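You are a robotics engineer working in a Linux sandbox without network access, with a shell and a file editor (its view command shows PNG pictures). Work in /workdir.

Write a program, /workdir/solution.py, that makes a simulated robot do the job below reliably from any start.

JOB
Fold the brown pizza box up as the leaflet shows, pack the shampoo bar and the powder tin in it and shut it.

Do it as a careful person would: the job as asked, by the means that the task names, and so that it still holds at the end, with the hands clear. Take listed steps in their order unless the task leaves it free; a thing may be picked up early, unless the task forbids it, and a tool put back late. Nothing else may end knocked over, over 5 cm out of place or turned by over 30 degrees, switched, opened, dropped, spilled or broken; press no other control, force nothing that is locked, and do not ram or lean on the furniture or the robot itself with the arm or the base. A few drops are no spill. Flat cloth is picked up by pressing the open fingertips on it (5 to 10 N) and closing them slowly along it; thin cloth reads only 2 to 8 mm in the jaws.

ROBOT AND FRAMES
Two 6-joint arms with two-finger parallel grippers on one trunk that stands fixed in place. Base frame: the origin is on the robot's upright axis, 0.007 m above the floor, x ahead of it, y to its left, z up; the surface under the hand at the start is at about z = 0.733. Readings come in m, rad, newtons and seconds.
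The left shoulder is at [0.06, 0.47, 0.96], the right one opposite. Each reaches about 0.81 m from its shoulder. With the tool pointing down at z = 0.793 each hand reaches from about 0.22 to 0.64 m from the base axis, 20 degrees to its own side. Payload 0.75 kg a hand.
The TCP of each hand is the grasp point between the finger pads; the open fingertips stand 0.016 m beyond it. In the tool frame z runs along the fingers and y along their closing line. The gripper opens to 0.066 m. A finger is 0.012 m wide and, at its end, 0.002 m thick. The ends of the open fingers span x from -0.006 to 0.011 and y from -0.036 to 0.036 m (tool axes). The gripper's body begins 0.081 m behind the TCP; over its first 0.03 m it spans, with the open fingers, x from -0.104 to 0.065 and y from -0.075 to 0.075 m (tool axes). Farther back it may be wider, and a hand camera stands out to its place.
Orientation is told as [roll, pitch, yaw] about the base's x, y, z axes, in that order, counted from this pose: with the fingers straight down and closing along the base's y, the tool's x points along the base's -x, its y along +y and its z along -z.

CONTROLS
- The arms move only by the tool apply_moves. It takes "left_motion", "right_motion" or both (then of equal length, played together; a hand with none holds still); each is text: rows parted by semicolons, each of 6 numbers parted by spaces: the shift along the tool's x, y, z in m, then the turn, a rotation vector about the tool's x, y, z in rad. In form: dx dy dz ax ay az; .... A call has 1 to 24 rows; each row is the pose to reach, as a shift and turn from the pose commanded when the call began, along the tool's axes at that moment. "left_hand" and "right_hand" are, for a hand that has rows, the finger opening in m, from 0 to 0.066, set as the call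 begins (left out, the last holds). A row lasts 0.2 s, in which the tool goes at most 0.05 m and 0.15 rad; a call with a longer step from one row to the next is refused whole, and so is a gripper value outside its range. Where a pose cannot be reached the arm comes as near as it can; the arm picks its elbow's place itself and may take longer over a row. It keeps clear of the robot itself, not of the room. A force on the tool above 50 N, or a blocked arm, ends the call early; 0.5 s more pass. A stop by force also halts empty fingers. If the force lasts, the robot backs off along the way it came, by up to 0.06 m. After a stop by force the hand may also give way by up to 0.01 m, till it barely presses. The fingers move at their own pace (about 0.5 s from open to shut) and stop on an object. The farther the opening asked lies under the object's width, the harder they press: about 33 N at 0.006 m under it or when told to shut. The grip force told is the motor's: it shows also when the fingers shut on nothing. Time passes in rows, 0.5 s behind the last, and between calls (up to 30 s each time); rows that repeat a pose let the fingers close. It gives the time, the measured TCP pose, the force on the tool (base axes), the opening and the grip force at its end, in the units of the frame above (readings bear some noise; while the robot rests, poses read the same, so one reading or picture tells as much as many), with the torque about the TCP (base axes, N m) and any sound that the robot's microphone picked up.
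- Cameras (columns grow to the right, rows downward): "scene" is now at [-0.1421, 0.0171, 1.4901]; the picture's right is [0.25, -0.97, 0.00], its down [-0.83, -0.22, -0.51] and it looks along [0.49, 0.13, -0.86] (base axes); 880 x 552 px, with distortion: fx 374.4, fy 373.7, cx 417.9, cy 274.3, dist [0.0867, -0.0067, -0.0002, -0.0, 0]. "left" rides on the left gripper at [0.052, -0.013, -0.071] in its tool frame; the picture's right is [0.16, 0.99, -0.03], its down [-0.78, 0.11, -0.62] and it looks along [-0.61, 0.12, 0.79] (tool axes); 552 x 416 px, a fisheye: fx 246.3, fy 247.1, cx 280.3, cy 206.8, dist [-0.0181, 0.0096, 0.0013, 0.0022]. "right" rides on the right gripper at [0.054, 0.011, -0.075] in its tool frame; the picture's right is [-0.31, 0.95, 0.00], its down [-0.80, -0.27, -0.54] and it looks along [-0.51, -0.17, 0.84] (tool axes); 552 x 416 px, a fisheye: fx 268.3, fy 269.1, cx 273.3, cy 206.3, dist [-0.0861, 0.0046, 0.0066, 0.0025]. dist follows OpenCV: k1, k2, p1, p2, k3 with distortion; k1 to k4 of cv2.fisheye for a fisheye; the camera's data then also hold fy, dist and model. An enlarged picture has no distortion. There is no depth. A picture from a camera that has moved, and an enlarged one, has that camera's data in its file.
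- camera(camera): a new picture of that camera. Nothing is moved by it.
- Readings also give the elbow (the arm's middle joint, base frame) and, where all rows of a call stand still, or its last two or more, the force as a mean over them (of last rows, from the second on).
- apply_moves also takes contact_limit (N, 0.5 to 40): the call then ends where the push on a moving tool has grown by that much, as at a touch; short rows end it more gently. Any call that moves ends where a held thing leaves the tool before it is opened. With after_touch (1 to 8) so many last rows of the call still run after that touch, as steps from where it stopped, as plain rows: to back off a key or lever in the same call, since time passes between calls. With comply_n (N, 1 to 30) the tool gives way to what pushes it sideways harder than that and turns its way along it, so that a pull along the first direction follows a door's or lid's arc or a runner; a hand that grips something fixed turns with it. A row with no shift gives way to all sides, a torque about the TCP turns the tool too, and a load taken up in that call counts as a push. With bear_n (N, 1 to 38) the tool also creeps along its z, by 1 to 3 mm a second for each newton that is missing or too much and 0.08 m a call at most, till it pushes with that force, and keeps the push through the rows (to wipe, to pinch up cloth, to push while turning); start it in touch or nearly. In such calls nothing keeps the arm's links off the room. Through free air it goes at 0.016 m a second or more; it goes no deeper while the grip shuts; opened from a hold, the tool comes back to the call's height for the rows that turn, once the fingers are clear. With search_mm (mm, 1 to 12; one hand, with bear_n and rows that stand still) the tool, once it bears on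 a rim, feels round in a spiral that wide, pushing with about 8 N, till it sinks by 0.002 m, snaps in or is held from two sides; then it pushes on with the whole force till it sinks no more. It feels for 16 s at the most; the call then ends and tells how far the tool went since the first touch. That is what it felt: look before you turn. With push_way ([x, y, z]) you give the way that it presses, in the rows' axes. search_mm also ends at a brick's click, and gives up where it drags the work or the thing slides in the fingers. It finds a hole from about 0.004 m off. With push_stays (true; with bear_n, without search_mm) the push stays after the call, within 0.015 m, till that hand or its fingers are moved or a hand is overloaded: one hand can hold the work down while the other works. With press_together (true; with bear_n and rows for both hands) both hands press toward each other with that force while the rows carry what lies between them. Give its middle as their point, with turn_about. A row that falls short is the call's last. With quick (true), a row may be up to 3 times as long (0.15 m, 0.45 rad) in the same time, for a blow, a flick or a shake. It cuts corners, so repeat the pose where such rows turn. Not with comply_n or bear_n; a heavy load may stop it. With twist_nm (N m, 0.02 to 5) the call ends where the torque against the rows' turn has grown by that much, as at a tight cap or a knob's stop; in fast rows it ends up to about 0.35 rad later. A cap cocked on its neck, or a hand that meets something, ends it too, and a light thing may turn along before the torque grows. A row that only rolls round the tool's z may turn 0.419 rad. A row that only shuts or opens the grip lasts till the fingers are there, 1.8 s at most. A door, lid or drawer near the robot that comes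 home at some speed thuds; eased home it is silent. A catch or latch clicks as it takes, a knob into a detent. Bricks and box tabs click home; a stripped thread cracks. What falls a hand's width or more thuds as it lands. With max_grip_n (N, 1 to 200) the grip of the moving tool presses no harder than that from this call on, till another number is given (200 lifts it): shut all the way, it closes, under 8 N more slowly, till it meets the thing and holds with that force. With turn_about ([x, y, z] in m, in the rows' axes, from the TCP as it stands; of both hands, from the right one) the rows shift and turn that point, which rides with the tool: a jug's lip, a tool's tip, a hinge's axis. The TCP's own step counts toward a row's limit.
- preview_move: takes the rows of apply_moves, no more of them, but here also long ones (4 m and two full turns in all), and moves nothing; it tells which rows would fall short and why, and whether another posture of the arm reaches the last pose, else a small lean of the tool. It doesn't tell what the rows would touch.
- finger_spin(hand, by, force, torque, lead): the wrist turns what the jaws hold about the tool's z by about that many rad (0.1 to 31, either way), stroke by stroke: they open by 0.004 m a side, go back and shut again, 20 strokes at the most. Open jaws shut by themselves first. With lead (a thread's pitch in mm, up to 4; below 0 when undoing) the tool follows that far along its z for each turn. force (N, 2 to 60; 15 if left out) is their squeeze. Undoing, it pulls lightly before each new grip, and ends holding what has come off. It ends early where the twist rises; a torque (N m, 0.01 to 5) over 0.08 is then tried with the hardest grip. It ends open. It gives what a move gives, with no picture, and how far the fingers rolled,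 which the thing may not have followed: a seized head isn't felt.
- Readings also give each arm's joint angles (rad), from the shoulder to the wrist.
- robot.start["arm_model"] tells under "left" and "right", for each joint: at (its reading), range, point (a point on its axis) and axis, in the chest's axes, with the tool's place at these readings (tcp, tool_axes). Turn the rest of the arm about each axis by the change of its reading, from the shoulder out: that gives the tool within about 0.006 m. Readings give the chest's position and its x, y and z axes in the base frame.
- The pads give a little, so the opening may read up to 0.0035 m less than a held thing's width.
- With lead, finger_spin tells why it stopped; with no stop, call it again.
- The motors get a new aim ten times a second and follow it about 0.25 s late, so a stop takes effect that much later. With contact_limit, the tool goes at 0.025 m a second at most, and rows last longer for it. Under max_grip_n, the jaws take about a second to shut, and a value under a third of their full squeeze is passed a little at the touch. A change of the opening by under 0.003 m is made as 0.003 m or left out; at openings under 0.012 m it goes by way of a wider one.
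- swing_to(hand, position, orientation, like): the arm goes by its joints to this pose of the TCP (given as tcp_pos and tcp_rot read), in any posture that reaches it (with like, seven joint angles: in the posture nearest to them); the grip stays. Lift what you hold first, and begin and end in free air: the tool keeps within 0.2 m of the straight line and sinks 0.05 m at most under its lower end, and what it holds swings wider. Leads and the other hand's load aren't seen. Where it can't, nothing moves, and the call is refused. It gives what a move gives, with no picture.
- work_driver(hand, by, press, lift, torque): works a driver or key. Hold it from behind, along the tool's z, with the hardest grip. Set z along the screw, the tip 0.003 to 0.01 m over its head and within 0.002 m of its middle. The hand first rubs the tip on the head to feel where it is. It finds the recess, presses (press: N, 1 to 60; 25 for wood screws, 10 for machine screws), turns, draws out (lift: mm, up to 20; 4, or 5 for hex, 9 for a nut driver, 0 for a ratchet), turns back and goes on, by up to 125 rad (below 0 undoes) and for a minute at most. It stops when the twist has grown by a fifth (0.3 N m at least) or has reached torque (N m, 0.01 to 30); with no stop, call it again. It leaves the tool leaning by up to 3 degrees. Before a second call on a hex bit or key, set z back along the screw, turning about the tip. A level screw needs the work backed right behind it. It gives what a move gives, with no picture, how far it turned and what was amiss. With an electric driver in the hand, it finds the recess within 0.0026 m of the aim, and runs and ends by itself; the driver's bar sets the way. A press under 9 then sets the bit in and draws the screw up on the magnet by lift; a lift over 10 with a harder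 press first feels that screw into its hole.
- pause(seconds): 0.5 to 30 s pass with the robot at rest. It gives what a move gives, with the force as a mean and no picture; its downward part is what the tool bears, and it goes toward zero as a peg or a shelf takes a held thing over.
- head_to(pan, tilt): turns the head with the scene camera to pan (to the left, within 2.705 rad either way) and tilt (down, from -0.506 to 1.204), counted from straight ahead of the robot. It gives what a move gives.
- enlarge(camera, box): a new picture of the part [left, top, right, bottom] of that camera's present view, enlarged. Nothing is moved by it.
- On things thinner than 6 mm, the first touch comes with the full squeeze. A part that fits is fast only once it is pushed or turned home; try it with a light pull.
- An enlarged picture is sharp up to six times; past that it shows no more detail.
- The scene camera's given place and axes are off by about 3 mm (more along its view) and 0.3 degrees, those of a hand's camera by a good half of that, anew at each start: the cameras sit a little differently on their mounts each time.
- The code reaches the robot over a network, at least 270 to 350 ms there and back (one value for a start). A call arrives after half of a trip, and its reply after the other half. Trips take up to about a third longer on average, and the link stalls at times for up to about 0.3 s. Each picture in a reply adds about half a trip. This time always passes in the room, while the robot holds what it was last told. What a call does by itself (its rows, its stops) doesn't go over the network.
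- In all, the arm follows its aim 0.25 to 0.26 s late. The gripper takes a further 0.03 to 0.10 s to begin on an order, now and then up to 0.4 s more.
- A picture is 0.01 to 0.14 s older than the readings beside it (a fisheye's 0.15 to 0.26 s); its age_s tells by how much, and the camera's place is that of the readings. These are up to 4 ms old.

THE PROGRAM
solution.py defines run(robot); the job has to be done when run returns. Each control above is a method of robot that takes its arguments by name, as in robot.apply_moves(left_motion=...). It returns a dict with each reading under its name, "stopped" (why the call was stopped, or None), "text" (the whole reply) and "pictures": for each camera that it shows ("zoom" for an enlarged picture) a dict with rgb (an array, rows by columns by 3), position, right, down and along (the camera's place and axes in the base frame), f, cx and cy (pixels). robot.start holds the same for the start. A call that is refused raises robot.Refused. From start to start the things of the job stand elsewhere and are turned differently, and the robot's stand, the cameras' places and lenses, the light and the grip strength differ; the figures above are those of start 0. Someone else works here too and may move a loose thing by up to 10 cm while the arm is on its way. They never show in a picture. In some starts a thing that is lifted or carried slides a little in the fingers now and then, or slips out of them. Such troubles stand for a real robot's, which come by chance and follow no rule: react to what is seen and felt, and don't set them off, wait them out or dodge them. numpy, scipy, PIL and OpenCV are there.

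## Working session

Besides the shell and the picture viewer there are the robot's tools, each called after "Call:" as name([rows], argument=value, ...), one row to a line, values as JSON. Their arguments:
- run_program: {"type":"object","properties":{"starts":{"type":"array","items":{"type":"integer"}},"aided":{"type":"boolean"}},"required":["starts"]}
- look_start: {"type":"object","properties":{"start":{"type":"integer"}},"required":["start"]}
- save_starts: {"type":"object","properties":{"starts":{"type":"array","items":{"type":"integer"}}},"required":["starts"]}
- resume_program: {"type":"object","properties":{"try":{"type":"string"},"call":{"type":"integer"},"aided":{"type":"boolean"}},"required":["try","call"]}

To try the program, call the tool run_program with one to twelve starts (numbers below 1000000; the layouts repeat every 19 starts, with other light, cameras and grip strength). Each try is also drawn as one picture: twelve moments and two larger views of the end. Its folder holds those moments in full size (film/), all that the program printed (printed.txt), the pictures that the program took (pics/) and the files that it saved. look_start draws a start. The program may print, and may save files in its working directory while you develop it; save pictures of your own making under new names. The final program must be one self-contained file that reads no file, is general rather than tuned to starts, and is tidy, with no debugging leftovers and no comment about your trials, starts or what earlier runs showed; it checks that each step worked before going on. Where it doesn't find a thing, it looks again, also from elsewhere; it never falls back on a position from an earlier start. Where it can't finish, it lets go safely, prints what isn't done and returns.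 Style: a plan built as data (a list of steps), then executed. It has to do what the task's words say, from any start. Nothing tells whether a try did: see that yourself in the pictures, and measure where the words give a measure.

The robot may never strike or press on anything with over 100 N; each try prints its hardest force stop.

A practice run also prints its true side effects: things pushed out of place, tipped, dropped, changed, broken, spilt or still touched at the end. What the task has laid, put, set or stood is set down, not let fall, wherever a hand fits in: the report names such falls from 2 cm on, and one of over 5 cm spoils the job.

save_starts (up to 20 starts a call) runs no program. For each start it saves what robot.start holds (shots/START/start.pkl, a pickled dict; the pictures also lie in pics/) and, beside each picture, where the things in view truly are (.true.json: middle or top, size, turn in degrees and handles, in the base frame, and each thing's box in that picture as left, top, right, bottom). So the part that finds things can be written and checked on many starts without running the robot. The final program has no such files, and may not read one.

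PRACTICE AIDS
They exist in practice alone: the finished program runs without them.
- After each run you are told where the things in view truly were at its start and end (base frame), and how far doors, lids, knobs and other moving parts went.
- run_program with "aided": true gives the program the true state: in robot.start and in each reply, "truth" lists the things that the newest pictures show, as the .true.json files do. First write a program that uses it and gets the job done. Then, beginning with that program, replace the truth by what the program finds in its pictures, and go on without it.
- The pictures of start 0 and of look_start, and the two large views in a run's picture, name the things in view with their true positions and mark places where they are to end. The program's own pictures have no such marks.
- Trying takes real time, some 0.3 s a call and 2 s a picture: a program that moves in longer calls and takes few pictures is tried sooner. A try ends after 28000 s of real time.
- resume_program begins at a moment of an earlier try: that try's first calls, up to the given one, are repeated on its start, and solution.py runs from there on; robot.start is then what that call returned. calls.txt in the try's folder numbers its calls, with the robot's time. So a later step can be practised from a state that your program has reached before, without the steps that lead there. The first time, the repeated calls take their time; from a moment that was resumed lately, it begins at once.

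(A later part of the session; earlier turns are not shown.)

```bash
cd /workdir && wc -l src/*.py && cat src/60_fold.py
```

```text
  123 src/10_geometry.py
  288 src/20_robot.py
  121 src/30_box.py
  218 src/40_vision.py
   90 src/45_goods_vision.py
  214 src/50_job.py
  688 src/60_fold.py
  147 src/70_pack.py
  130 src/90_plan.py
 2019 total
# ------------------------------------------------------------------------------ room to work in
# A stand is where on the bench the box is best worked on. It tells where along the box's y the
# work lies, the best x, y and heading for that point, how much of a departure from each matters
# alike, and how much free bench the work needs toward the far side, the front and the back.

Stand = namedtuple('Stand', 'focus best tolerance reach')
FLAT_STAND = Stand(0, (390, -160, 0), (30, 70, 20), (140, 185, 70))
SIDE_STAND = Stand(-92, (398, -277, 3), (10, 45, 9), (126, 195, 85))
EAR_STAND = Stand(0, (362, -185, 3), (12, 30, 6), (122, 197, 50))
ROLLING_STAND = Stand(0, (372, -188, 3), (10, 25, 7), (135, 110, 50))
WING_STAND = Stand(0, (378, -45, 4), (7, 45, 3), (124, 104, 85))
PACKING_STAND = Stand(0, (368, -45, 3), (10, 38, 6), (153, 104, 155))
NOTCH, NOTCH_MOUTH, BLANK_MIDDLE = np.array([(97, -134, 0), (116, -144, 0), (0, -60, 0)])


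def clutter(job):
    """Points on the outlines of all else that is on the bench, and of the bench itself.

    Those that the box has come to hide are kept from the last look.
    """
    middle, reach = np.array([440, -180, job.level(0)]), np.array([201, 480])
    view = job.close_up_around(middle, reach)
    return np.vstack([outlines(job.box, view, middle, reach, 0, 3),
                      job.clutter[veiled(job.box, view, job.clutter, middle[2])]])


def misfit(job, stand, place):
    """How far a pose is from a stand, and how deep it takes box and hands into the clutter."""
    far, front, back = stand.reach
    room = half_planes(np.array([(-95, front), (far - 35, front), (far, front - 60),
                                 (far, -340), (80, -340), (-95, -back)]))
    depths = (room[2] - carry(inverse(place), job.clutter)[:, :2] @ room[:2]).min(axis=1)
    spot = np.r_[carry(place, stand.focus * Y)[:2], heading(place[:, 0])]
    return (depths.max(initial=0) / 5) ** 2 + np.sum(((spot - stand.best) / stand.tolerance) ** 2)


def stand_place(job, stand):
    """The pose nearest to a stand at which the box and the hands keep clear of the clutter."""
    steps = np.mgrid[-1.5:2.1:0.5, -5:1.1:0.25, -2.5:2.6:0.5].reshape(3, -1).T
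    return min((pose((x, y, job.level(0)), turn(angle * Z)) @ pose(-stand.focus * Y)
                for x, y, angle in stand.best + stand.tolerance * steps),
               key=lambda place: misfit(job, stand, place))


def pin(job, arm, point, axes, force, opening=WIDE_OPEN):
    """Holds the box down by setting both fingertips on one of its points."""
    place = job.box.at(point, axes)
    if arm.push.any() and np.linalg.norm(difference(arm.aim, place)[:3]) < 6:
        arm.move(rows=3)
        return
    unpin(job, arm)
    arm.hop(shifted(place, 25 * Z), job.level(OVER_WALLS), opening)
    place = job.look().at(point, axes)
    arm.move(shifted(place, 25 * Z), shifted(place, 8 * Z), place, stride=8)
    arm.move(push=-force * Z, rows=4)
    if point[2] == CARD:
        arm.gauge()
        arm.move()


def unpin(job, arm):
    if arm.push.any():
        arm.move(push=NO_PUSH, rows=3)
        arm.move(shifted(arm.aim, 6 * Z), job.lifted(arm.aim), stride=15, rows=2)


def clear_view(job):
    for arm in job.arms:
        unpin(job, arm)
        if arm.aim[2, 3] < job.level(230):
            arm.travel(job.lifted(arm.aim, 230))
        arm.park()


def choose_goal(job, stand):
    clear_view(job)
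    job.look()
    job.clutter = clutter(job)
    job.stand, job.goal = stand, stand_place(job, stand)


def strain(job, place):
    """Above zero if a blank's far side is too far off or too crowded to be pried up."""
    from_hand = np.abs(carry(inverse(place), job.clutter)[:, :2] - (105, -35))
    crowding = np.sort(np.r_[np.full(10, -np.inf), ((50, 95) - from_hand).min(axis=1)])[-10]
    return max(job.right.stretch(place @ pose((100, 0, 60), upright(0, 0, 90))) - 565, crowding)


def towed(place, shift, steps=6):
    """Where a blank ends that is drawn along by its notch: it swings round as it trails."""
    for _ in range(steps):
        notch, middle = carry(place, [NOTCH, BLANK_MIDDLE])
        swing = np.cross(notch - middle, shift / steps) / (np.sum((notch - middle) ** 2) + 135 ** 2)
        place = shifted(swung(notch, np.degrees(swing)) @ place, shift / steps)
    return place


def tow_blank(job):
    """Hooks the fingers between the far wing and ear and draws the far side within reach."""
    arm = job.right

    def cost(shift):
        place = towed(job.box.place, shift)
        overreach = arm.stretch(pose(carry(place, NOTCH), leaning(azimuth, 8))) - 570
        return misfit(job, FLAT_STAND, place) + max(0, strain(job, place) / 4 + 5, overreach) ** 2

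    for slack in (0, 4, 8, 12):
        choose_goal(job, FLAT_STAND)
        if strain(job, job.box.place) < slack:
            return
        azimuth = heading(arm.shoulder - carry(job.box.place, NOTCH))
        axes = arm.roomiest([leaning(azimuth, lean) for lean in (8, 16, 24, 32)],
                            carry(job.box.place, [NOTCH_MOUTH]))
        arm.hop(pose(carry(job.box.place, NOTCH_MOUTH + 25 * Z), axes), job.level(OVER_WALLS), 0)
        mouth, notch = (pose(point, axes) for point in carry(job.look().place, [NOTCH_MOUTH, NOTCH]))
        shift = min((job.box.way(turn(angle * Z) @ X) * length
                     for angle in range(150, 271, 10) for length in range(20, 161, 14)), key=cost)
        arm.move(shifted(mouth, 25 * Z), shifted(mouth, 6 * Z), mouth, stride=8)
        arm.move(notch, push=2 * unit(notch[:3, 3] - mouth[:3, 3]) - 2.5 * Z, rows=5)
        arm.move(push=2.5 * (unit(shift) - Z), rows=2)
        arm.move(pose(notch[:3, 3] + shift, leaning(azimuth, 8)), stride=8)
        job.box = job.box.moved(towed(job.box.place, shift))
        unpin(job, arm)


def take_wall(job, grasp, flare=(0, 0, 0)):
    """The right hand grips a wall from above, whose top may lean out by twice the flare."""
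    arm, wide = job.right, shifted(grasp, flare)
    arm.hop(job.lifted(job.box.place @ wide, 68), job.box.outline()[:, 2].max() + 30, 50)
    place = job.look().place
    arm.move(job.lifted(place @ wide, 68), place @ wide, stride=15)
    arm.grip_card(place @ grasp, rows=5)


def leave_wall(job):
    job.right.move(grip=44, push=NO_PUSH, rows=3)
    job.right.move(job.lifted(job.right.aim))


def at_goal(job, slack=1):
    miss = difference(job.goal, job.look().place)
    return np.linalg.norm(miss[:2]) < 9 * slack and abs(miss[5]) < 3.5 * slack


def take_side(job, side, tilt=0, spin=90):
    """The right hand grips a raised side; returns its pose in the box's axes."""
    grasp = pose((SIDES[side] * HALF_WIDTH, -35 - tilt, 13), upright(0, tilt, spin))
    take_wall(job, grasp, 7 * SIDES[side] * X)
    return grasp


def bring_to_goal(job, grasp):
    job.right.move(job.goal @ grasp, stride=10, swivel=2)
    job.box = job.box.moved(job.goal)


def slide_box(job, stand):
    """Slides the box to a stand by a raised side, unless it stands well enough already."""
    if job.stand == stand and at_goal(job, slack=1.7):
        return
    choose_goal(job, stand)
    for slack in (1, 1, 1.4, 2, 3):
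        if at_goal(job, slack) or misfit(job, stand, job.box.place) < 1.3:
            return
        distant = job.box.place[0, 3] > 425 and job.box.angles['near side'] > 60
        bring_to_goal(job, take_side(job, 'near' if distant else 'far'))
        leave_wall(job)
    raise Trouble('the box does not stay where it is put')


# ------------------------------------------------------------------------------ sides and ears
# A pry suits a side that rests below some angle. It tells where along the crease the jaws bite,
# how far beyond it the inner fingertip is set down and comes to rest, and the forces at work.

Pry = namedtuple('Pry', 'below along landing out touch force bite narrowest')
PRIES = (Pry(14, -92, -4, 3, 8, 22, 20, 34), Pry(30, 0, -7, -6, 12, 12, 10, 30),
         Pry(180, 0, -7, -6, 10, 10, 16, 0))


def astride(box, panel, out, height, lean, opening):
    """The pose of jaws across the crease of a side, from the place of their inner fingertip.

    That tip is `out` beyond the crease and the hand leans outward by `lean`. Where it would come
    into line with the forearm, it also leans along the crease.
    """
    point, axis = CREASES[panel]
    outward, tilt = np.cross(Z, axis), turn(-lean * axis)
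    bearing = heading(HALF_WIDTH * X - carry(inverse(box.place), SHOULDERS['right']))
    skew = np.clip(0.66 * (27 - bearing), 0, 22) * panel.startswith('far')
    inner = outward * (point @ outward + out) + (height + 5.5 * sin(skew)) * Z
    return box.at(inner + tilt @ outward * opening / 2, tilt @ upright(0, skew, 90))


def as_felt(box, arm):
    """The box, shifted by as much as the hand that pins it has come to rest beside its aim."""
    return box.moved(shifted(box.place, arm.miss * (1, 1, 0)))


def pry(job, panel, lean):
    """Bends a lying side a little further up; tells whether the jaws have shut on its faces.

    One fingertip pins the card at the crease while the other bites the free edge and rocks
    upward. A flat side needs a hard bite, so the first tip then sits in the slit beside an ear.
    """
    arm, angle = job.right, job.box.angles[panel]
    _, along, landing, out, touch, force, bite, narrowest = next(
        stage for stage in PRIES if angle < stage.below)
    box, span = job.box.moved(job.box.at(along * Y)), WALL * cos(min(angle, 70)) - out - 1
    wide = span + 8 + out - landing
    arm.move(*(astride(box, panel, landing, height + WALL * sin(angle), lean, wide)
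               for height in (24, 12)), grip=wide, stride=15, rows=2)
    arm.move(astride(box, panel, landing, 12, lean, wide), stride=15)
    arm.move(astride(box, panel, landing, CARD, lean, wide), stride=3)
    arm.move(push=-touch * Z, rows=3)
    arm.gauge()
    if narrowest:
        arm.move(astride(box, panel, out, CARD, lean, span), grip=narrowest, squeeze=4 + bite / 5,
                 rows=7)
        box, span = as_felt(box, arm), arm.opening
        arm.move(astride(box, panel, out, CARD, lean, span), push=-force * Z, rows=2)
    arm.move(astride(box, panel, out, CARD, lean, span if narrowest else span / 2),
             grip=narrowest, squeeze=bite, rows=3 if narrowest else 6)
    if arm.opening > 12:
        span, leans = arm.opening, np.linspace(lean, -42, 24)
        arm.move(*(astride(box, panel, out, CARD, lean, span) for lean in leans),
                 push=-min(force, 14) * Z)
        lean = leans[-1] + 9
        arm.move(astride(box, panel, out, CARD, lean, arm.opening), push=-8 * Z, rows=3)
    if 0.6 < arm.opening < 12:
        return True
    span = arm.opening + 4
    arm.move(astride(box, panel, out, CARD, lean, span), grip=span, push=NO_PUSH, rows=2)
    arm.move(shifted(arm.aim, 8 * Z), rows=2)
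    arm.move(astride(box, panel, -6, 55, 0, wide), grip=wide, rows=6)
    return False


def raise_side(job, side):
    """Pries a side off the table until it can be gripped, and bends it past upright."""
    arm, panel = job.right, f'{side} side'
    arm.hop(astride(job.look(), panel, -6, 60, 0, 60), job.level(OVER_WALLS), WIDE_OPEN)
    for lean in (2, 3, 3.7, 2.5, 1.5, 3.3, 1, 4.3, 2, 2.5, 3):
        flat = job.look({panel: (0, 110)}).angles[panel] < 8
        if pry(job, panel, lean if flat else 0):
            break
    else:
        raise Trouble('it does not come off the table')
    arm.move(astride(job.box, panel, -4, 4, 0, CARD), push=-5 * Z, rows=3)
    job.expect({panel: 90})
    box = job.look({panel: (0, 120)})
    arm.grip_card(astride(box, panel, -1.5, 4, 0, CARD), rows=4)
    arm.move(astride(box, panel, -3, 4, -41, CARD), swivel=3)
    arm.move(astride(box, panel, -1.5, 5, 5, CARD), push=NO_PUSH, swivel=4.5)
    arm.move(astride(box, panel, -15, 8, 0, 44), grip=44, rows=3)
    arm.move(job.lifted(arm.aim))
    job.expect({panel: 68})


def bend_over(arm, box, panel, angles, most_lean, most_force):
    """With its jaws astride a half-raised panel, the hand bends it through the given angles.

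    One fingertip pins the card to the table beside the crease while the other does the bending.
    The hand always goes back the way it came, lest the panel jam between its fingers.
    """
    width, inside, force = np.ptp(PANELS[panel].outline[:, 0]), 38, 16

    def bend(angle):
        lean = np.interp(angle, (76, 88, 109), (3, 16, most_lean))
        out, up, _ = turn((angle - lean) * Z) @ (width, -1.5, 0) + turn(-lean * Z) @ (inside, -1.5, 0)
        opening = max(out - 0.087 * up,
                      (inside * sin(angle) + 1.5 * cos(angle) + 1.5) / sin(angle - lean))
        arm.move(astride(box, panel, -inside, CARD, -lean, opening), grip=opening - 2.5,
                 push=-force * Z, rows=3)

    arm.move(*(astride(box, panel, -inside, height, -3, WIDE_OPEN) for height in (9, CARD)), rows=3)
    arm.move(push=-force * Z, rows=3)
    box = as_felt(box, arm)
    try:
        for reached in angles:
            force = np.clip(force + 28 - np.linalg.norm(arm.told('contact_force')), 6, most_force)
            bend(reached)
    finally:
        force = min(force, 12)
        for angle in np.linspace(reached - 9, 78, 5):
            bend(angle)
    arm.move(astride(box, panel, -inside, 8, 0, 60), grip=60, push=NO_PUSH, rows=2)


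def crease_side(job, side):
    """Bends a side so far over the base that it springs back to upright."""
    arm, panel = job.right, f'{side} side'
    arm.hop(astride(job.box, panel, -33, 70, 0, WIDE_OPEN), job.level(OVER_WALLS), WIDE_OPEN)
    box = job.look()
    arm.move(*(astride(box, panel, -33, height, 0, WIDE_OPEN) for height in (70, 14)), stride=15)
    bend_over(arm, box, panel, np.linspace(78, 138 + 3 * SIDES[side], 7), 47, 20)
    arm.move(astride(box, panel, -28, OVER_WALLS, 0, 60))
    job.expect({panel: 80})


def hold_blank(job, across):
    """The left hand holds the blank down by its front edge, to one side of the middle."""
    point = np.array([28 if across > 0 else -40, 166, CARD])
    azimuths = heading(job.box.way(Y)) + np.array([0, -8, 8, -16, 16])
    axes = job.left.roomiest([leaning(azimuth, 38) for azimuth in azimuths],
                             carry(job.box.place, [point - 30 * Z, point + 25 * Z]))
    pin(job, job.left, point, job.box.place[:3, :3].T @ axes, 16, 56)


def fold_ear(job, side, end, tilt):
    """Grips an ear from above and turns it so far in that it springs back to a right angle.

    The hand is tilted along the ear by as much as keeps it clear of the other hand.
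    """
    arm, panel, across, along = job.right, f'{side} {end} ear', SIDES[side], ENDS[end]

    def grasp(angle, height=28):
        outward = np.array([-across * sin(angle), along * cos(angle), 0])
< truncated lines 329-356 >
...': wall, 'roll': roll}).frames()['inner wall']
    return carry(frame, (-50, ROLL_CREASE + reach, -CARD / 2))


def raise_front(job):
    """The right hand tips the blank by its near side; the left gets under the front wall.

    As the wall comes up, the box is slid toward the left hand into the room that this frees.
    """
    left, right, opening = job.left, job.right, 34
    goal = stand_place(job, ROLLING_STAND)
    axes = left.roomiest([leaning(azimuth, 42, 90) for azimuth in (90, 82, 75, 100, 110)],
                         np.linspace(carry(job.box.place, (-50, 180, 10)),
                                     carry(goal, (-50, 50, 80)), 8))

    def scoop(point, place=None):
        place = job.box.place if place is None else place
        return pose(carry(place, point) - axes[:, 1] * opening / 2, axes)

    unpin(job, left)
    take_side(job, 'near', *CLEAR_OF_FRONT)
    left.hop(scoop((-50, 200, 40)), job.level(OVER_WALLS), opening)
    start = job.look().place
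    held = right.aim
    right.move(shifted(held, 14 * Z), rows=3)
    left.move(scoop((-50, 194, 40)), scoop((-50, 192, 8)))
    left.move(scoop((-50, 188, 1.5)), rows=3)
    left.move(scoop((-50, 164, 1.5)), stride=5)
    job.link.play(Stroke(left, [scoop(on_inner_wall(15, 8, 32))]), Stroke(right, [held], -4 * Z),
                  stride=6)
    left.move(*(scoop(on_inner_wall(*stage)) for stage in ((28, 10, 30), (45, 10, 26))), stride=8)
    places = [start @ nudge(difference(start, goal) * share) for share in (0.4, 0.75, 1, 1)]
    job.link.play(Stroke(left, [scoop(on_inner_wall(wall, 10, 26), place)
                                for wall, place in zip((58, 70, 82, 90), places)]),
                  Stroke(right, [place @ inverse(start) @ held for place in places]),
                  stride=7, swivel=1.7)
    job.box = job.box.moved(goal).folded({'front wall': 45})
    left.move(scoop((-50, 105, 95)), scoop((-50, 135, 120)), stride=12)
    leave_wall(job)


def turn_over(job):
    """The left hand turns the inner wall over the ears and holds it down there.

    The right hand holds each side upright in turn, so that its ear slips in under the fold.
    """
    left, wall, roll = job.left, job.box.angles['front wall'], job.box.angles['roll']

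    def finger(wall, roll, reach=33, short=0):
        overhang = (46 - reach) * max(0, cos(wall + 2 * roll))
        return job.box.at(on_inner_wall(wall, roll, reach) + (-5, overhang + short, 0),
                          leaning(np.interp(wall, (55, 90), (92, 130)), 35))

    def press(inward, down):
        left.move(finger(90, 45, 28), push=-3 * Z, stride=5)
        left.move(shifted(left.aim, job.box.way((0, -inward, -down))), push=-4 * Z, rows=4)

    start, end = (wall, roll, 33 - roll / 2), (90, max(roll, 12), 33 - roll / 2)
    left.hop(job.lifted(finger(*start, 25), 115), job.level(130), 0)
    left.move(finger(*start, 25), stride=15)
    left.move(*(finger(*stage, 3) for stage in np.linspace(start, end, 10)), stride=10)
    left.move(finger(90, max(roll, 28), 34), push=job.box.way((0, -2, -1)), stride=5)
    press(0, 4)
    job.bends['roll'] = 45
    job.expect({'front wall': 90, 'roll': 40, 'far front ear': 104, 'near front ear': 90,
                'near side': 84, 'far side': 82})
    leave_wall(job)
    take_side(job, 'far', *CLEAR_OF_FRONT)
    job.right.move(push=-4 * Z, rows=2)
    left.move(finger(90, 38, 28), push=NO_PUSH, rows=4)
    press(6, 10)


def catch_fold(job):
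    """The left hand takes the turned-over wall astride and holds it upright."""
    left, wall, roll = job.left, job.box.angles['front wall'], job.box.angles['roll']

    def saddle(wall, offset):
        return job.box.at(on_inner_wall(wall, roll, 0) + offset, leaning(102, 42, 90))

    left.hop(saddle(wall, (-5, 30, 45)), job.level(130), 44)
    left.move(*(saddle(angle, (-5, -5, -2)) for angle in np.linspace(wall, 88, 6)), stride=10)
    left.move(saddle(92, (-5, -9, -12)), grip=34, push=-8 * Z, rows=5)


def roll_front(job):
    """Gets the left hand to hold the front wall upright with its inner wall over the ears."""
    job.stand, job.goal = ROLLING_STAND, stand_place(job, ROLLING_STAND)
    bring_to_goal(job, take_side(job, 'near', *CLEAR_OF_FRONT))
    job.right.move(push=-4 * Z, rows=2)
    job.expect({'near side': 90, 'roll': KEPT_BEND * job.bends.get('roll', 3)})
    rolled = job.look({'front wall': (15, 92)}).angles['roll'] > 42
    (catch_fold if rolled else turn_over)(job)
    job.expect({'front wall': 88, 'roll': 54, 'far front ear': 90, 'near front ear': 90,
                'near side': 90, 'far side': 89})
    leave_wall(job)


def lock_front(job):
    """The right hand squeezes the rolled wall together; the left presses its tabs home.

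    The jaws shut on a slant, which lifts the tabs over the floor instead of wedging them on it.
    """
    left, right = job.left, job.right

    def clamp(y, height, lean=0):
        return job.box.at((45, y, height), upright(14, lean, 0))

    def on_top(y, height):
        return job.box.at((-52, y, height), leaning(141 - heading(job.box.way(X)) / 2, 48))

    right.hop(clamp(10, OVER_WALLS, -10), job.level(OVER_WALLS), 54)
    job.look()
    right.move(clamp(71, 80, 12))
    right.move(clamp(71, 42, 12), stride=7)
    right.move(clamp(62, 33, 8), grip=33, rows=4)
    right.move(clamp(63, 26), rows=3)
    left.move(shifted(left.aim, 30 * Z), on_top(58, 72), push=NO_PUSH, stride=10)
    left.move(on_top(58, 49), stride=6)
    for slant, first, meanwhile, last in ((6, 18, 10, 26), (8, 25, 20, 31), (10, 30, 4, 34)):
        left.move(push=-first * Z, rows=3)
        right.move(clamp(66, 11, -slant), grip=27, push=-2 * Z, rows=4)
        right.move(clamp(69, 11, -slant), grip=20, rows=3)
        left.move(push=-meanwhile * Z, rows=2)
        right.move(clamp(73, 13, 2), grip=0, push=NO_PUSH, rows=8)
        job.bends['roll'] = 90
        if 5 < right.opening < 12:
            right.move(clamp(73, 12), grip=0, squeeze=8, push=-7 * Z, rows=3)
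            left.move(push=-last * Z, rows=8)
        if job.link.clicks >= TABS:
            break
    leave_wall(job)
    left.move(push=-28 * Z, rows=12)
    unpin(job, left)
    clear_view(job)


def front_angles(wall, roll, sides):
    return {'front wall': wall, 'roll': roll,
            **{f'{side} {part}': sides for side in SIDES for part in ('side', 'front ear')}}


def front_locked(job):
    """A check that both tabs have clicked and that the front wall stays upright by itself."""
    shut = front_angles(90, 90, 89)
    sprung = front_angles(KEPT_BEND * 90, KEPT_BEND * job.bends.get('roll', 3), 79)
    if job.link.clicks < TABS:
        job.expect(sprung)
        job.look({'front wall': (15, 92), 'roll': (0, 90)})
        return False
    job.expect(shut)
    seen, view = job.look({'front wall': (15, 92), 'roll': (50, 90)}), job.box_view()
    holds = seen.angles['front wall'] > 73 or support(seen.folded(shut), view) > support(seen, view)
    job.expect(shut if holds else sprung)
    job.link.clicks *= holds
    return holds


def raise_back_wall(job):
    """Holding the front wall, tips the box up onto its back wall and down again."""
    arm, grasp = job.right, pose((0, 73, 18), upright(0, 0, 0))
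    take_wall(job, grasp)
    bring_to_goal(job, grasp)
    tipped = [job.box.place @ swung((0, -HALF_LENGTH, CARD / 2), angle * X) @ grasp
              for angle in np.linspace(0, 93, 24)]
    arm.move(*tipped, push=-4 * Z)
    arm.move(*tipped[::-1], push=NO_PUSH)
    job.expect({'back wall': 33, 'lid': 3})
    leave_wall(job)
    clear_view(job)


# -------------------------------------------------------------------------------------- the lid

def brace(job):
    """The left hand holds the box down by the top of its front wall."""
    if not job.left.push.any():
        pin(job, job.left, (0, 66, 51), upright(0, 50, -90), 18)


def behind_lid(job, target, opening):
    """Brings the right hand round the raised lid to a pose behind it."""
    arm, box = job.right, job.box
    if carry(inverse(box.place), arm.aim[:3, 3])[1] > -140 or arm.aim[2, 3] > job.level(250):
        arm.travel(job.lifted(arm.aim, 250), box.at((-40, -320, 250), upright(0, -40, 0)))
    edge = carry(inverse(box.place) @ box.frames()['lid'], (0, FLAP_CREASE - 45, 0))[1] - 35
    ends = [shifted(place, box.way(Y) * min(0, edge - carry(inverse(box.place), place[:3, 3])[1]))
            for place in (arm.aim, target)]
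    arm.travel(*ends, target, grip=opening)
    arm.settle()


def fold_lid_panel(job, panel, point, slant, lifts, top):
    """Grips a wing or the flap by its faces and bends it over, with the lid at the given lifts."""
    arm, back = job.right, np.array([sin(slant), -cos(slant), 0])

    def grasp(lift, angle, short=0):
        frame = job.box.folded({'back wall': lift, panel: angle}).frames()[panel]
        return frame @ pose(np.r_[point, 0] + short * back, pointing(-back, Z))

    def sweep(start, end, count):
        arm.move(*(grasp(*stage) for stage in np.linspace(start, end, count)), swivel=7.5)

    brace(job)
    rest, start = job.box.angles['back wall'], job.box.angles[panel]
    low = max(rest, 38)
    behind_lid(job, with_axes(grasp(rest, start, 55), grasp(low, start)), 50)
    rest = job.look().angles['back wall']
    arm.move(*(with_axes(grasp(rest, start, short), grasp(low, start)) for short in (55, 0)),
             stride=15)
    arm.grip_card(grasp(low, start), squeeze=15, rows=7)
    sweep((low, start), (lifts[0] or low, start), 10)
    sweep((lifts[0] or low, start), (lifts[1], top), 22)
    sweep((lifts[1], top), (rest + 3, top / 2), 14)
    arm.move(grip=34, rows=3)
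    arm.move(grasp(rest + 3, top / 2, 60 if panel == 'flap' else 110))
    job.expect({panel: top / 2})


def crease_wing(job, side):
    """Presses the lid to the table and bends a wing so far that it springs back to upright."""
    arm, panel, radius = job.right, f'{side} wing', 130

    def under_hand(lift):
        return job.box.moved(job.box.at(-(HALF_LENGTH + radius * cos(lift)) * Y))

    def over_lid(lift, height=12):
        return astride(under_hand(lift), panel, -31, radius * sin(lift) + height, 0, WIDE_OPEN)

    brace(job)
    arm.hop(over_lid(job.box.angles['back wall'], 70), job.box.outline()[:, 2].max() + 45, WIDE_OPEN)
    lifts = np.linspace(job.look().angles['back wall'], 0, 5)
    top = job.overbend(panel, 167 + 2 * SIDES[side])
    arm.move(over_lid(lifts[0], 70), *map(over_lid, lifts), stride=15)
    bend_over(arm, under_hand(0), panel, np.linspace(58, top, 11), 30, 24 + 4 * SIDES[side])
    arm.move(over_lid(0, OVER_WALLS))
    job.expect({panel: 90, 'back wall': 2, 'lid': 0})


def lid_frames(box, swing, flap=0):
    """The panels' frames with the lid swung by an angle from lying flat: 180 is shut."""
    wall = min(swing, 90)
    return box.folded({'back wall': wall, 'lid': swing - wall, 'flap': flap}).frames()


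def crease_lid(job):
    """Pushes the lid over from behind, after which it stands about upright."""
    arm, spin = job.right, 90 + 1.4 * min(0, heading(job.box.way(X)))

    def push(swing, short=0):
        off = CARD / 2 + np.interp(swing, (60, 100, 180), (5, 3, 1)) + short
        point = carry(lid_frames(job.box, swing)['lid'], (0, LID_CREASE - 95, -off))
        return pose(point, job.box.way(upright(0, -np.interp(swing, (50, 180), (80, 10)), spin)))

    brace(job)
    start = job.box.angles['back wall'] + job.box.angles['lid']
    behind_lid(job, push(start, 14), 60)
    job.look()
    arm.move(*map(push, np.linspace(start - 2, 152, 24)))
    arm.move(*map(push, np.linspace(152, 70, 17)))
    job.expect({'back wall': 48, 'lid': 28})


def at_front(job, y, height):
    return job.box.at((0, y, height), upright(0, 55, -90))


def lid_swing(box):
    return box.angles['back wall'] + box.angles['lid']


def flap_inside(box):
    swing = lid_swing(box)
    return swing > 167 and box.angles['flap'] > np.interp(swing, (170, 177), (64, 45))


def tuck_flap(job):
    """The right hand brings back wall and lid over while the left tucks the flap in."""
    left, right = job.left, job.right

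    def straddle(swing, short=0):
        behind = job.box.at((0, -80, 35))[:3, 3]
        line = carry(lid_frames(job.box, swing)['lid'],
                     np.linspace((0, LID_CREASE - 20, -2.5), (0, LID_CREASE - 70, -2.5), 200))
        on_lid = line[np.abs(np.linalg.norm(line - behind, axis=1) - 60).argmin()]
        axes = pointing(np.cross(on_lid - behind, job.box.way(X)), on_lid - behind)
        return pose((behind + on_lid) / 2 - short * job.box.way(Y), axes)

    def on_flap(swing, flap):
        point = carry(lid_frames(job.box, swing, flap)['flap'], (0, FLAP_CREASE - 20, -3.5))
        return with_axes(pose(point), at_front(job, 0, 0))

    if flap_inside(job.box):
        return
    brace(job)
    right.travel(straddle(125, 80), grip=60)
    right.settle()
    job.look()
    right.move(straddle(125, 50), *map(straddle, np.linspace(125, 155, 8)), stride=8)
    left.move(push=NO_PUSH, rows=3)
    left.move(at_front(job, 80, 58))
    for bend in (118, 126, 134):
        left.move(at_front(job, 120, 65), at_front(job, 120, 125))
        job.expect({'back wall': 88, 'lid': 60})
        box = job.look({'lid': (30, 95), 'flap': (-20, 92)})
        if flap_inside(box):
            return
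        if lid_swing(box) < 138:
            raise Trouble('the lid is caught on a wall')
        lag, bends = np.clip(155 - lid_swing(box), 0, 14), np.linspace(24, bend, 12)
        ajar, swings = 159 - lag / 2, np.linspace(155, 167 + lag, 10)
        left.move(shifted(on_flap(ajar, bends[0]), 10 * Z))
        left.move(*(on_flap(ajar, flap) for flap in bends), push=job.box.way((0, -2.5, -1)))
        job.link.play(Stroke(left, [on_flap(swing, bend) for swing in np.linspace(ajar, 169, 10)]),
                      Stroke(right, list(map(straddle, swings)), job.box.way((0, 3, -2))))
        left.move(at_front(job, 90, 68), push=NO_PUSH, stride=6)
        right.move(push=-2 * Z)
        left.move(at_front(job, 125, 85))
        job.expect({'back wall': 87, 'lid': 82, 'flap': 92})
        if flap_inside(job.look({'flap': (0, 92)})):
            return
        right.move(*map(straddle, swings[::-1]), push=NO_PUSH)
    raise Trouble('the flap does not go in')


def press_lid(job):
    """Presses the lid home and gives its creases time to take the new shape."""
    left, right = job.left, job.right
    left.hop(at_front(job, 50, 92), job.level(100), WIDE_OPEN)
    left.move(at_front(job, 52, 54), stride=6)
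    left.move(push=-8 * Z, rows=4)
    if right.push.any():
        right.move(right.aim @ pose(-60 * Z), push=NO_PUSH)
    job.link.call('pause', seconds=10)
    clear_view(job)
    job.expect({crease: 90 for crease in job.box.angles if crease})


def stays_shut(job):
    job.link.call('pause', seconds=10)
    box = job.look({'lid': (20, 100), 'back wall': (40, 90), 'flap': (-25, 90)})
    return lid_swing(box) > 176 and flap_inside(box)
```

```bash
cd /workdir && cat lg.sh sm.sh mk.py && cat src/90_plan.py
```

```text
# lg.sh run from-pattern [n] : log lines without free-air moves
sed -n "/^S.*$2/,\$p" runs/$1/log.txt | grep -v "/hop:4\|/park:\|/travel:" | head -${3:-40} | sed 's/ like /~/; s/ cpu[0-9.]*$//; s/^\(m[0-9]*\) [a-z_]*:/\1 :/' | sed "s, r\[[^]]*\],,g" | cut -c1-${4:-135}
# sm.sh NNN : last state line of each start of a run
for d in runs/$1_*; do echo "$(basename $d) $(grep '^S' $d/log.txt | tail -1 | cut -c1-170)"; done
# python mk.py [until=..] [try=045_start4,045_start5 first=.. as=..] [extra=file]
import sys,glob,pickle
A=dict(a.split('=',1) for a in sys.argv[1:]); s=''.join(open(f).read() for f in sorted(glob.glob('/workdir/src/*.py'))); st={}
if 'final' not in A:
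    for t in A['try'].split(',') if 'try' in A else []:
        t,_,own=t.partition(':')
        S=pickle.load(open(f"/workdir/runs/{t}/state.pkl",'rb')); first=[k for k in S if k.startswith(own or A['first'])][0]; b=pickle.loads(S[first])
        print(t,'resume at call',b[5]); st[round(b[3]['time_s'],1)]=(A.get('as',first),S[first])
    s+=open('/workdir/dev/tail.py').read()+(open(A['extra']).read() if 'extra' in A else '')+f"\nUNTIL={A.get('until')!r}\nSAVED={st!r}\n"+(f"PLAN=[s._replace(tries={A['tries']}) for s in PLAN]\n" if 'tries' in A else '')
open('/workdir/solution.py','w').write(s); compile(s,'s','exec')
# ------------------------------------------------------------------------------------- the plan
# A step is tried until its check passes. If it never does, work goes back to the step named in
# `setback`, and from there on whatever no longer passes its check is done again.

Step = namedtuple('Step', 'name action arguments check prepare tries setback',
                  defaults=[None, 4, None])
MOST_SETBACKS = 4


def blank_found(job):
    return job.box is not None


def calibrated(job):
    return job.calibrated


def folded_to(crease, least, span=(0, 115), others=()):
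    """A check that a crease, looked for within a span of angles, rests at no less than one."""
    return lambda job: job.look({**dict(others), crease: span}).angles[crease] >= least


def side_upright(side):
    return folded_to(f'{side} side', 72, (45, 110), {f'{side} {end} ear': (-45, 4) for end in ENDS})


def ear_in(side, end):
    return folded_to(f'{side} {end} ear', 62, (-45, 115), {f'{side} side': (66, 96)})


def standing_at(stand):
    return lambda job: slide_box(job, stand)


PLAN = [
    Step('find the flat box', find_blank, (), blank_found),
    Step('calibrate on it', calibrate, (), calibrated),
    Step('raise the far side', raise_side, ('far',), folded_to('far side', 52), tow_blank),
    Step('crease the far side', crease_side, ('far',), side_upright('far'),
         standing_at(SIDE_STAND)),
    Step('raise the near side', raise_side, ('near',), folded_to('near side', 52),
         standing_at(SIDE_STAND)),
    Step('crease the near side', crease_side, ('near',), side_upright('near'),
         standing_at(SIDE_STAND)),
    *(Step(f'fold the {side} {end} ear in', fold_ear, (side, end, tilt),
           ear_in(side, end), standing_at(EAR_STAND))
      for side, end, tilt in (('far', 'front', 6), ('far', 'back', 0),
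                              ('near', 'front', -18), ('near', 'back', 0))),
    Step('raise the front wall', raise_front, (), folded_to('front wall', 28, (0, 100)),
         standing_at(EAR_STAND)),
    Step('roll and lock the front wall', lock_front, (), front_locked, roll_front),
    Step('raise the back wall', raise_back_wall, (), folded_to('back wall', 22, (0, 70))),
    Step('fold the near wing', fold_lid_panel, ('near wing', (-104, -228), -5, (90, 90), 108),
         folded_to('near wing', 40), standing_at(WING_STAND)),
    Step('fold the far wing', fold_lid_panel, ('far wing', (104, -228), 5, (65, 65), 108),
         folded_to('far wing', 35), standing_at(PACKING_STAND)),
    *(Step(f'crease the {side} wing', crease_wing, (side,), folded_to(f'{side} wing', 85),
           standing_at(PACKING_STAND), tries=6) for side in SIDES),
    Step('raise the back wall anew', raise_back_wall, (), folded_to('back wall', 22, (0, 70)),
         clear_view),
    Step('fold the flap', fold_lid_panel, ('flap', (0, -286), 0, (None, 20), 119),
         folded_to('flap', 45), standing_at(PACKING_STAND)),
    Step('see that the front wall holds', clear_view, (), front_locked,
         standing_at(PACKING_STAND), tries=1, setback='roll and lock the front wall'),
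    *(Step(f'pack the {name}', pack, (name,), packed(name), tries=6) for name in GOODS),
    Step('crease the lid', crease_lid, (), folded_to('lid', 23, (0, 70)),
         standing_at(PACKING_STAND)),
    Step('shut the lid', press_lid, (), stays_shut, tuck_flap, tries=3),
]


def let_go(job):
    """Both hands release what they hold and draw back from it, as far as they will go."""
    def widening(arm):
        return min(36, WIDE_OPEN - arm.opening) if arm.opening > 0.6 else 0

    def ease_off(arm):
        spread = widening(arm) / 2 * abs(arm.aim[2, 1])
        arm.move(shifted(arm.aim, (3 + spread) * Z), push=NO_PUSH, rows=3)

    def release(arm):
        arm.move(grip=max(0, arm.opening + widening(arm)), rows=3)

    def draw_back(arm):
        arm.travel(shifted(arm.aim @ pose(-50 * Z), 25 * Z))

    def rise(arm):
        arm.travel(job.lifted(arm.aim, 200))

    for arm in (job.right, job.left):
        low = job.box is not None and arm.aim[2, 3] < job.level(250)
        for stage in [ease_off, release, draw_back, rise] * int(low) + [Arm.unwind, Arm.settle]:
            with contextlib.suppress(Trouble):
                stage(arm)


def perform(job, step, begun):
    """Does a step until its check passes. One that was begun before may be done already."""
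    for _ in range(step.tries):
        before = job.box
        try:
            if begun and step.check(job):
                return True
            if step.prepare:
                step.prepare(job)
            step.action(job, *step.arguments)
            if step.check(job):
                return True
            print(f'Trying to {step.name}: the check did not pass.')
        except (Trouble, ValueError, cv2.error) as trouble:
            print(f'Trying to {step.name}: {trouble}.')
            let_go(job)
            job.box, begun = before and job.box.folded(before.angles), True
    return False


def run(robot):
    job, names = Job(robot), [step.name for step in PLAN]
    index = furthest = setbacks = 0
    while index < len(PLAN):
        step, furthest = PLAN[index], max(index, furthest)
        if perform(job, step, begun=index < furthest):
            index += 1
        elif step.setback and setbacks < MOST_SETBACKS:
            index, setbacks = names.index(step.setback), setbacks + 1
        else:
            let_go(job)
            print('Not done:', '; '.join(names[index:]) + '.')
            return
    print('The box is folded, packed and shut.')
```

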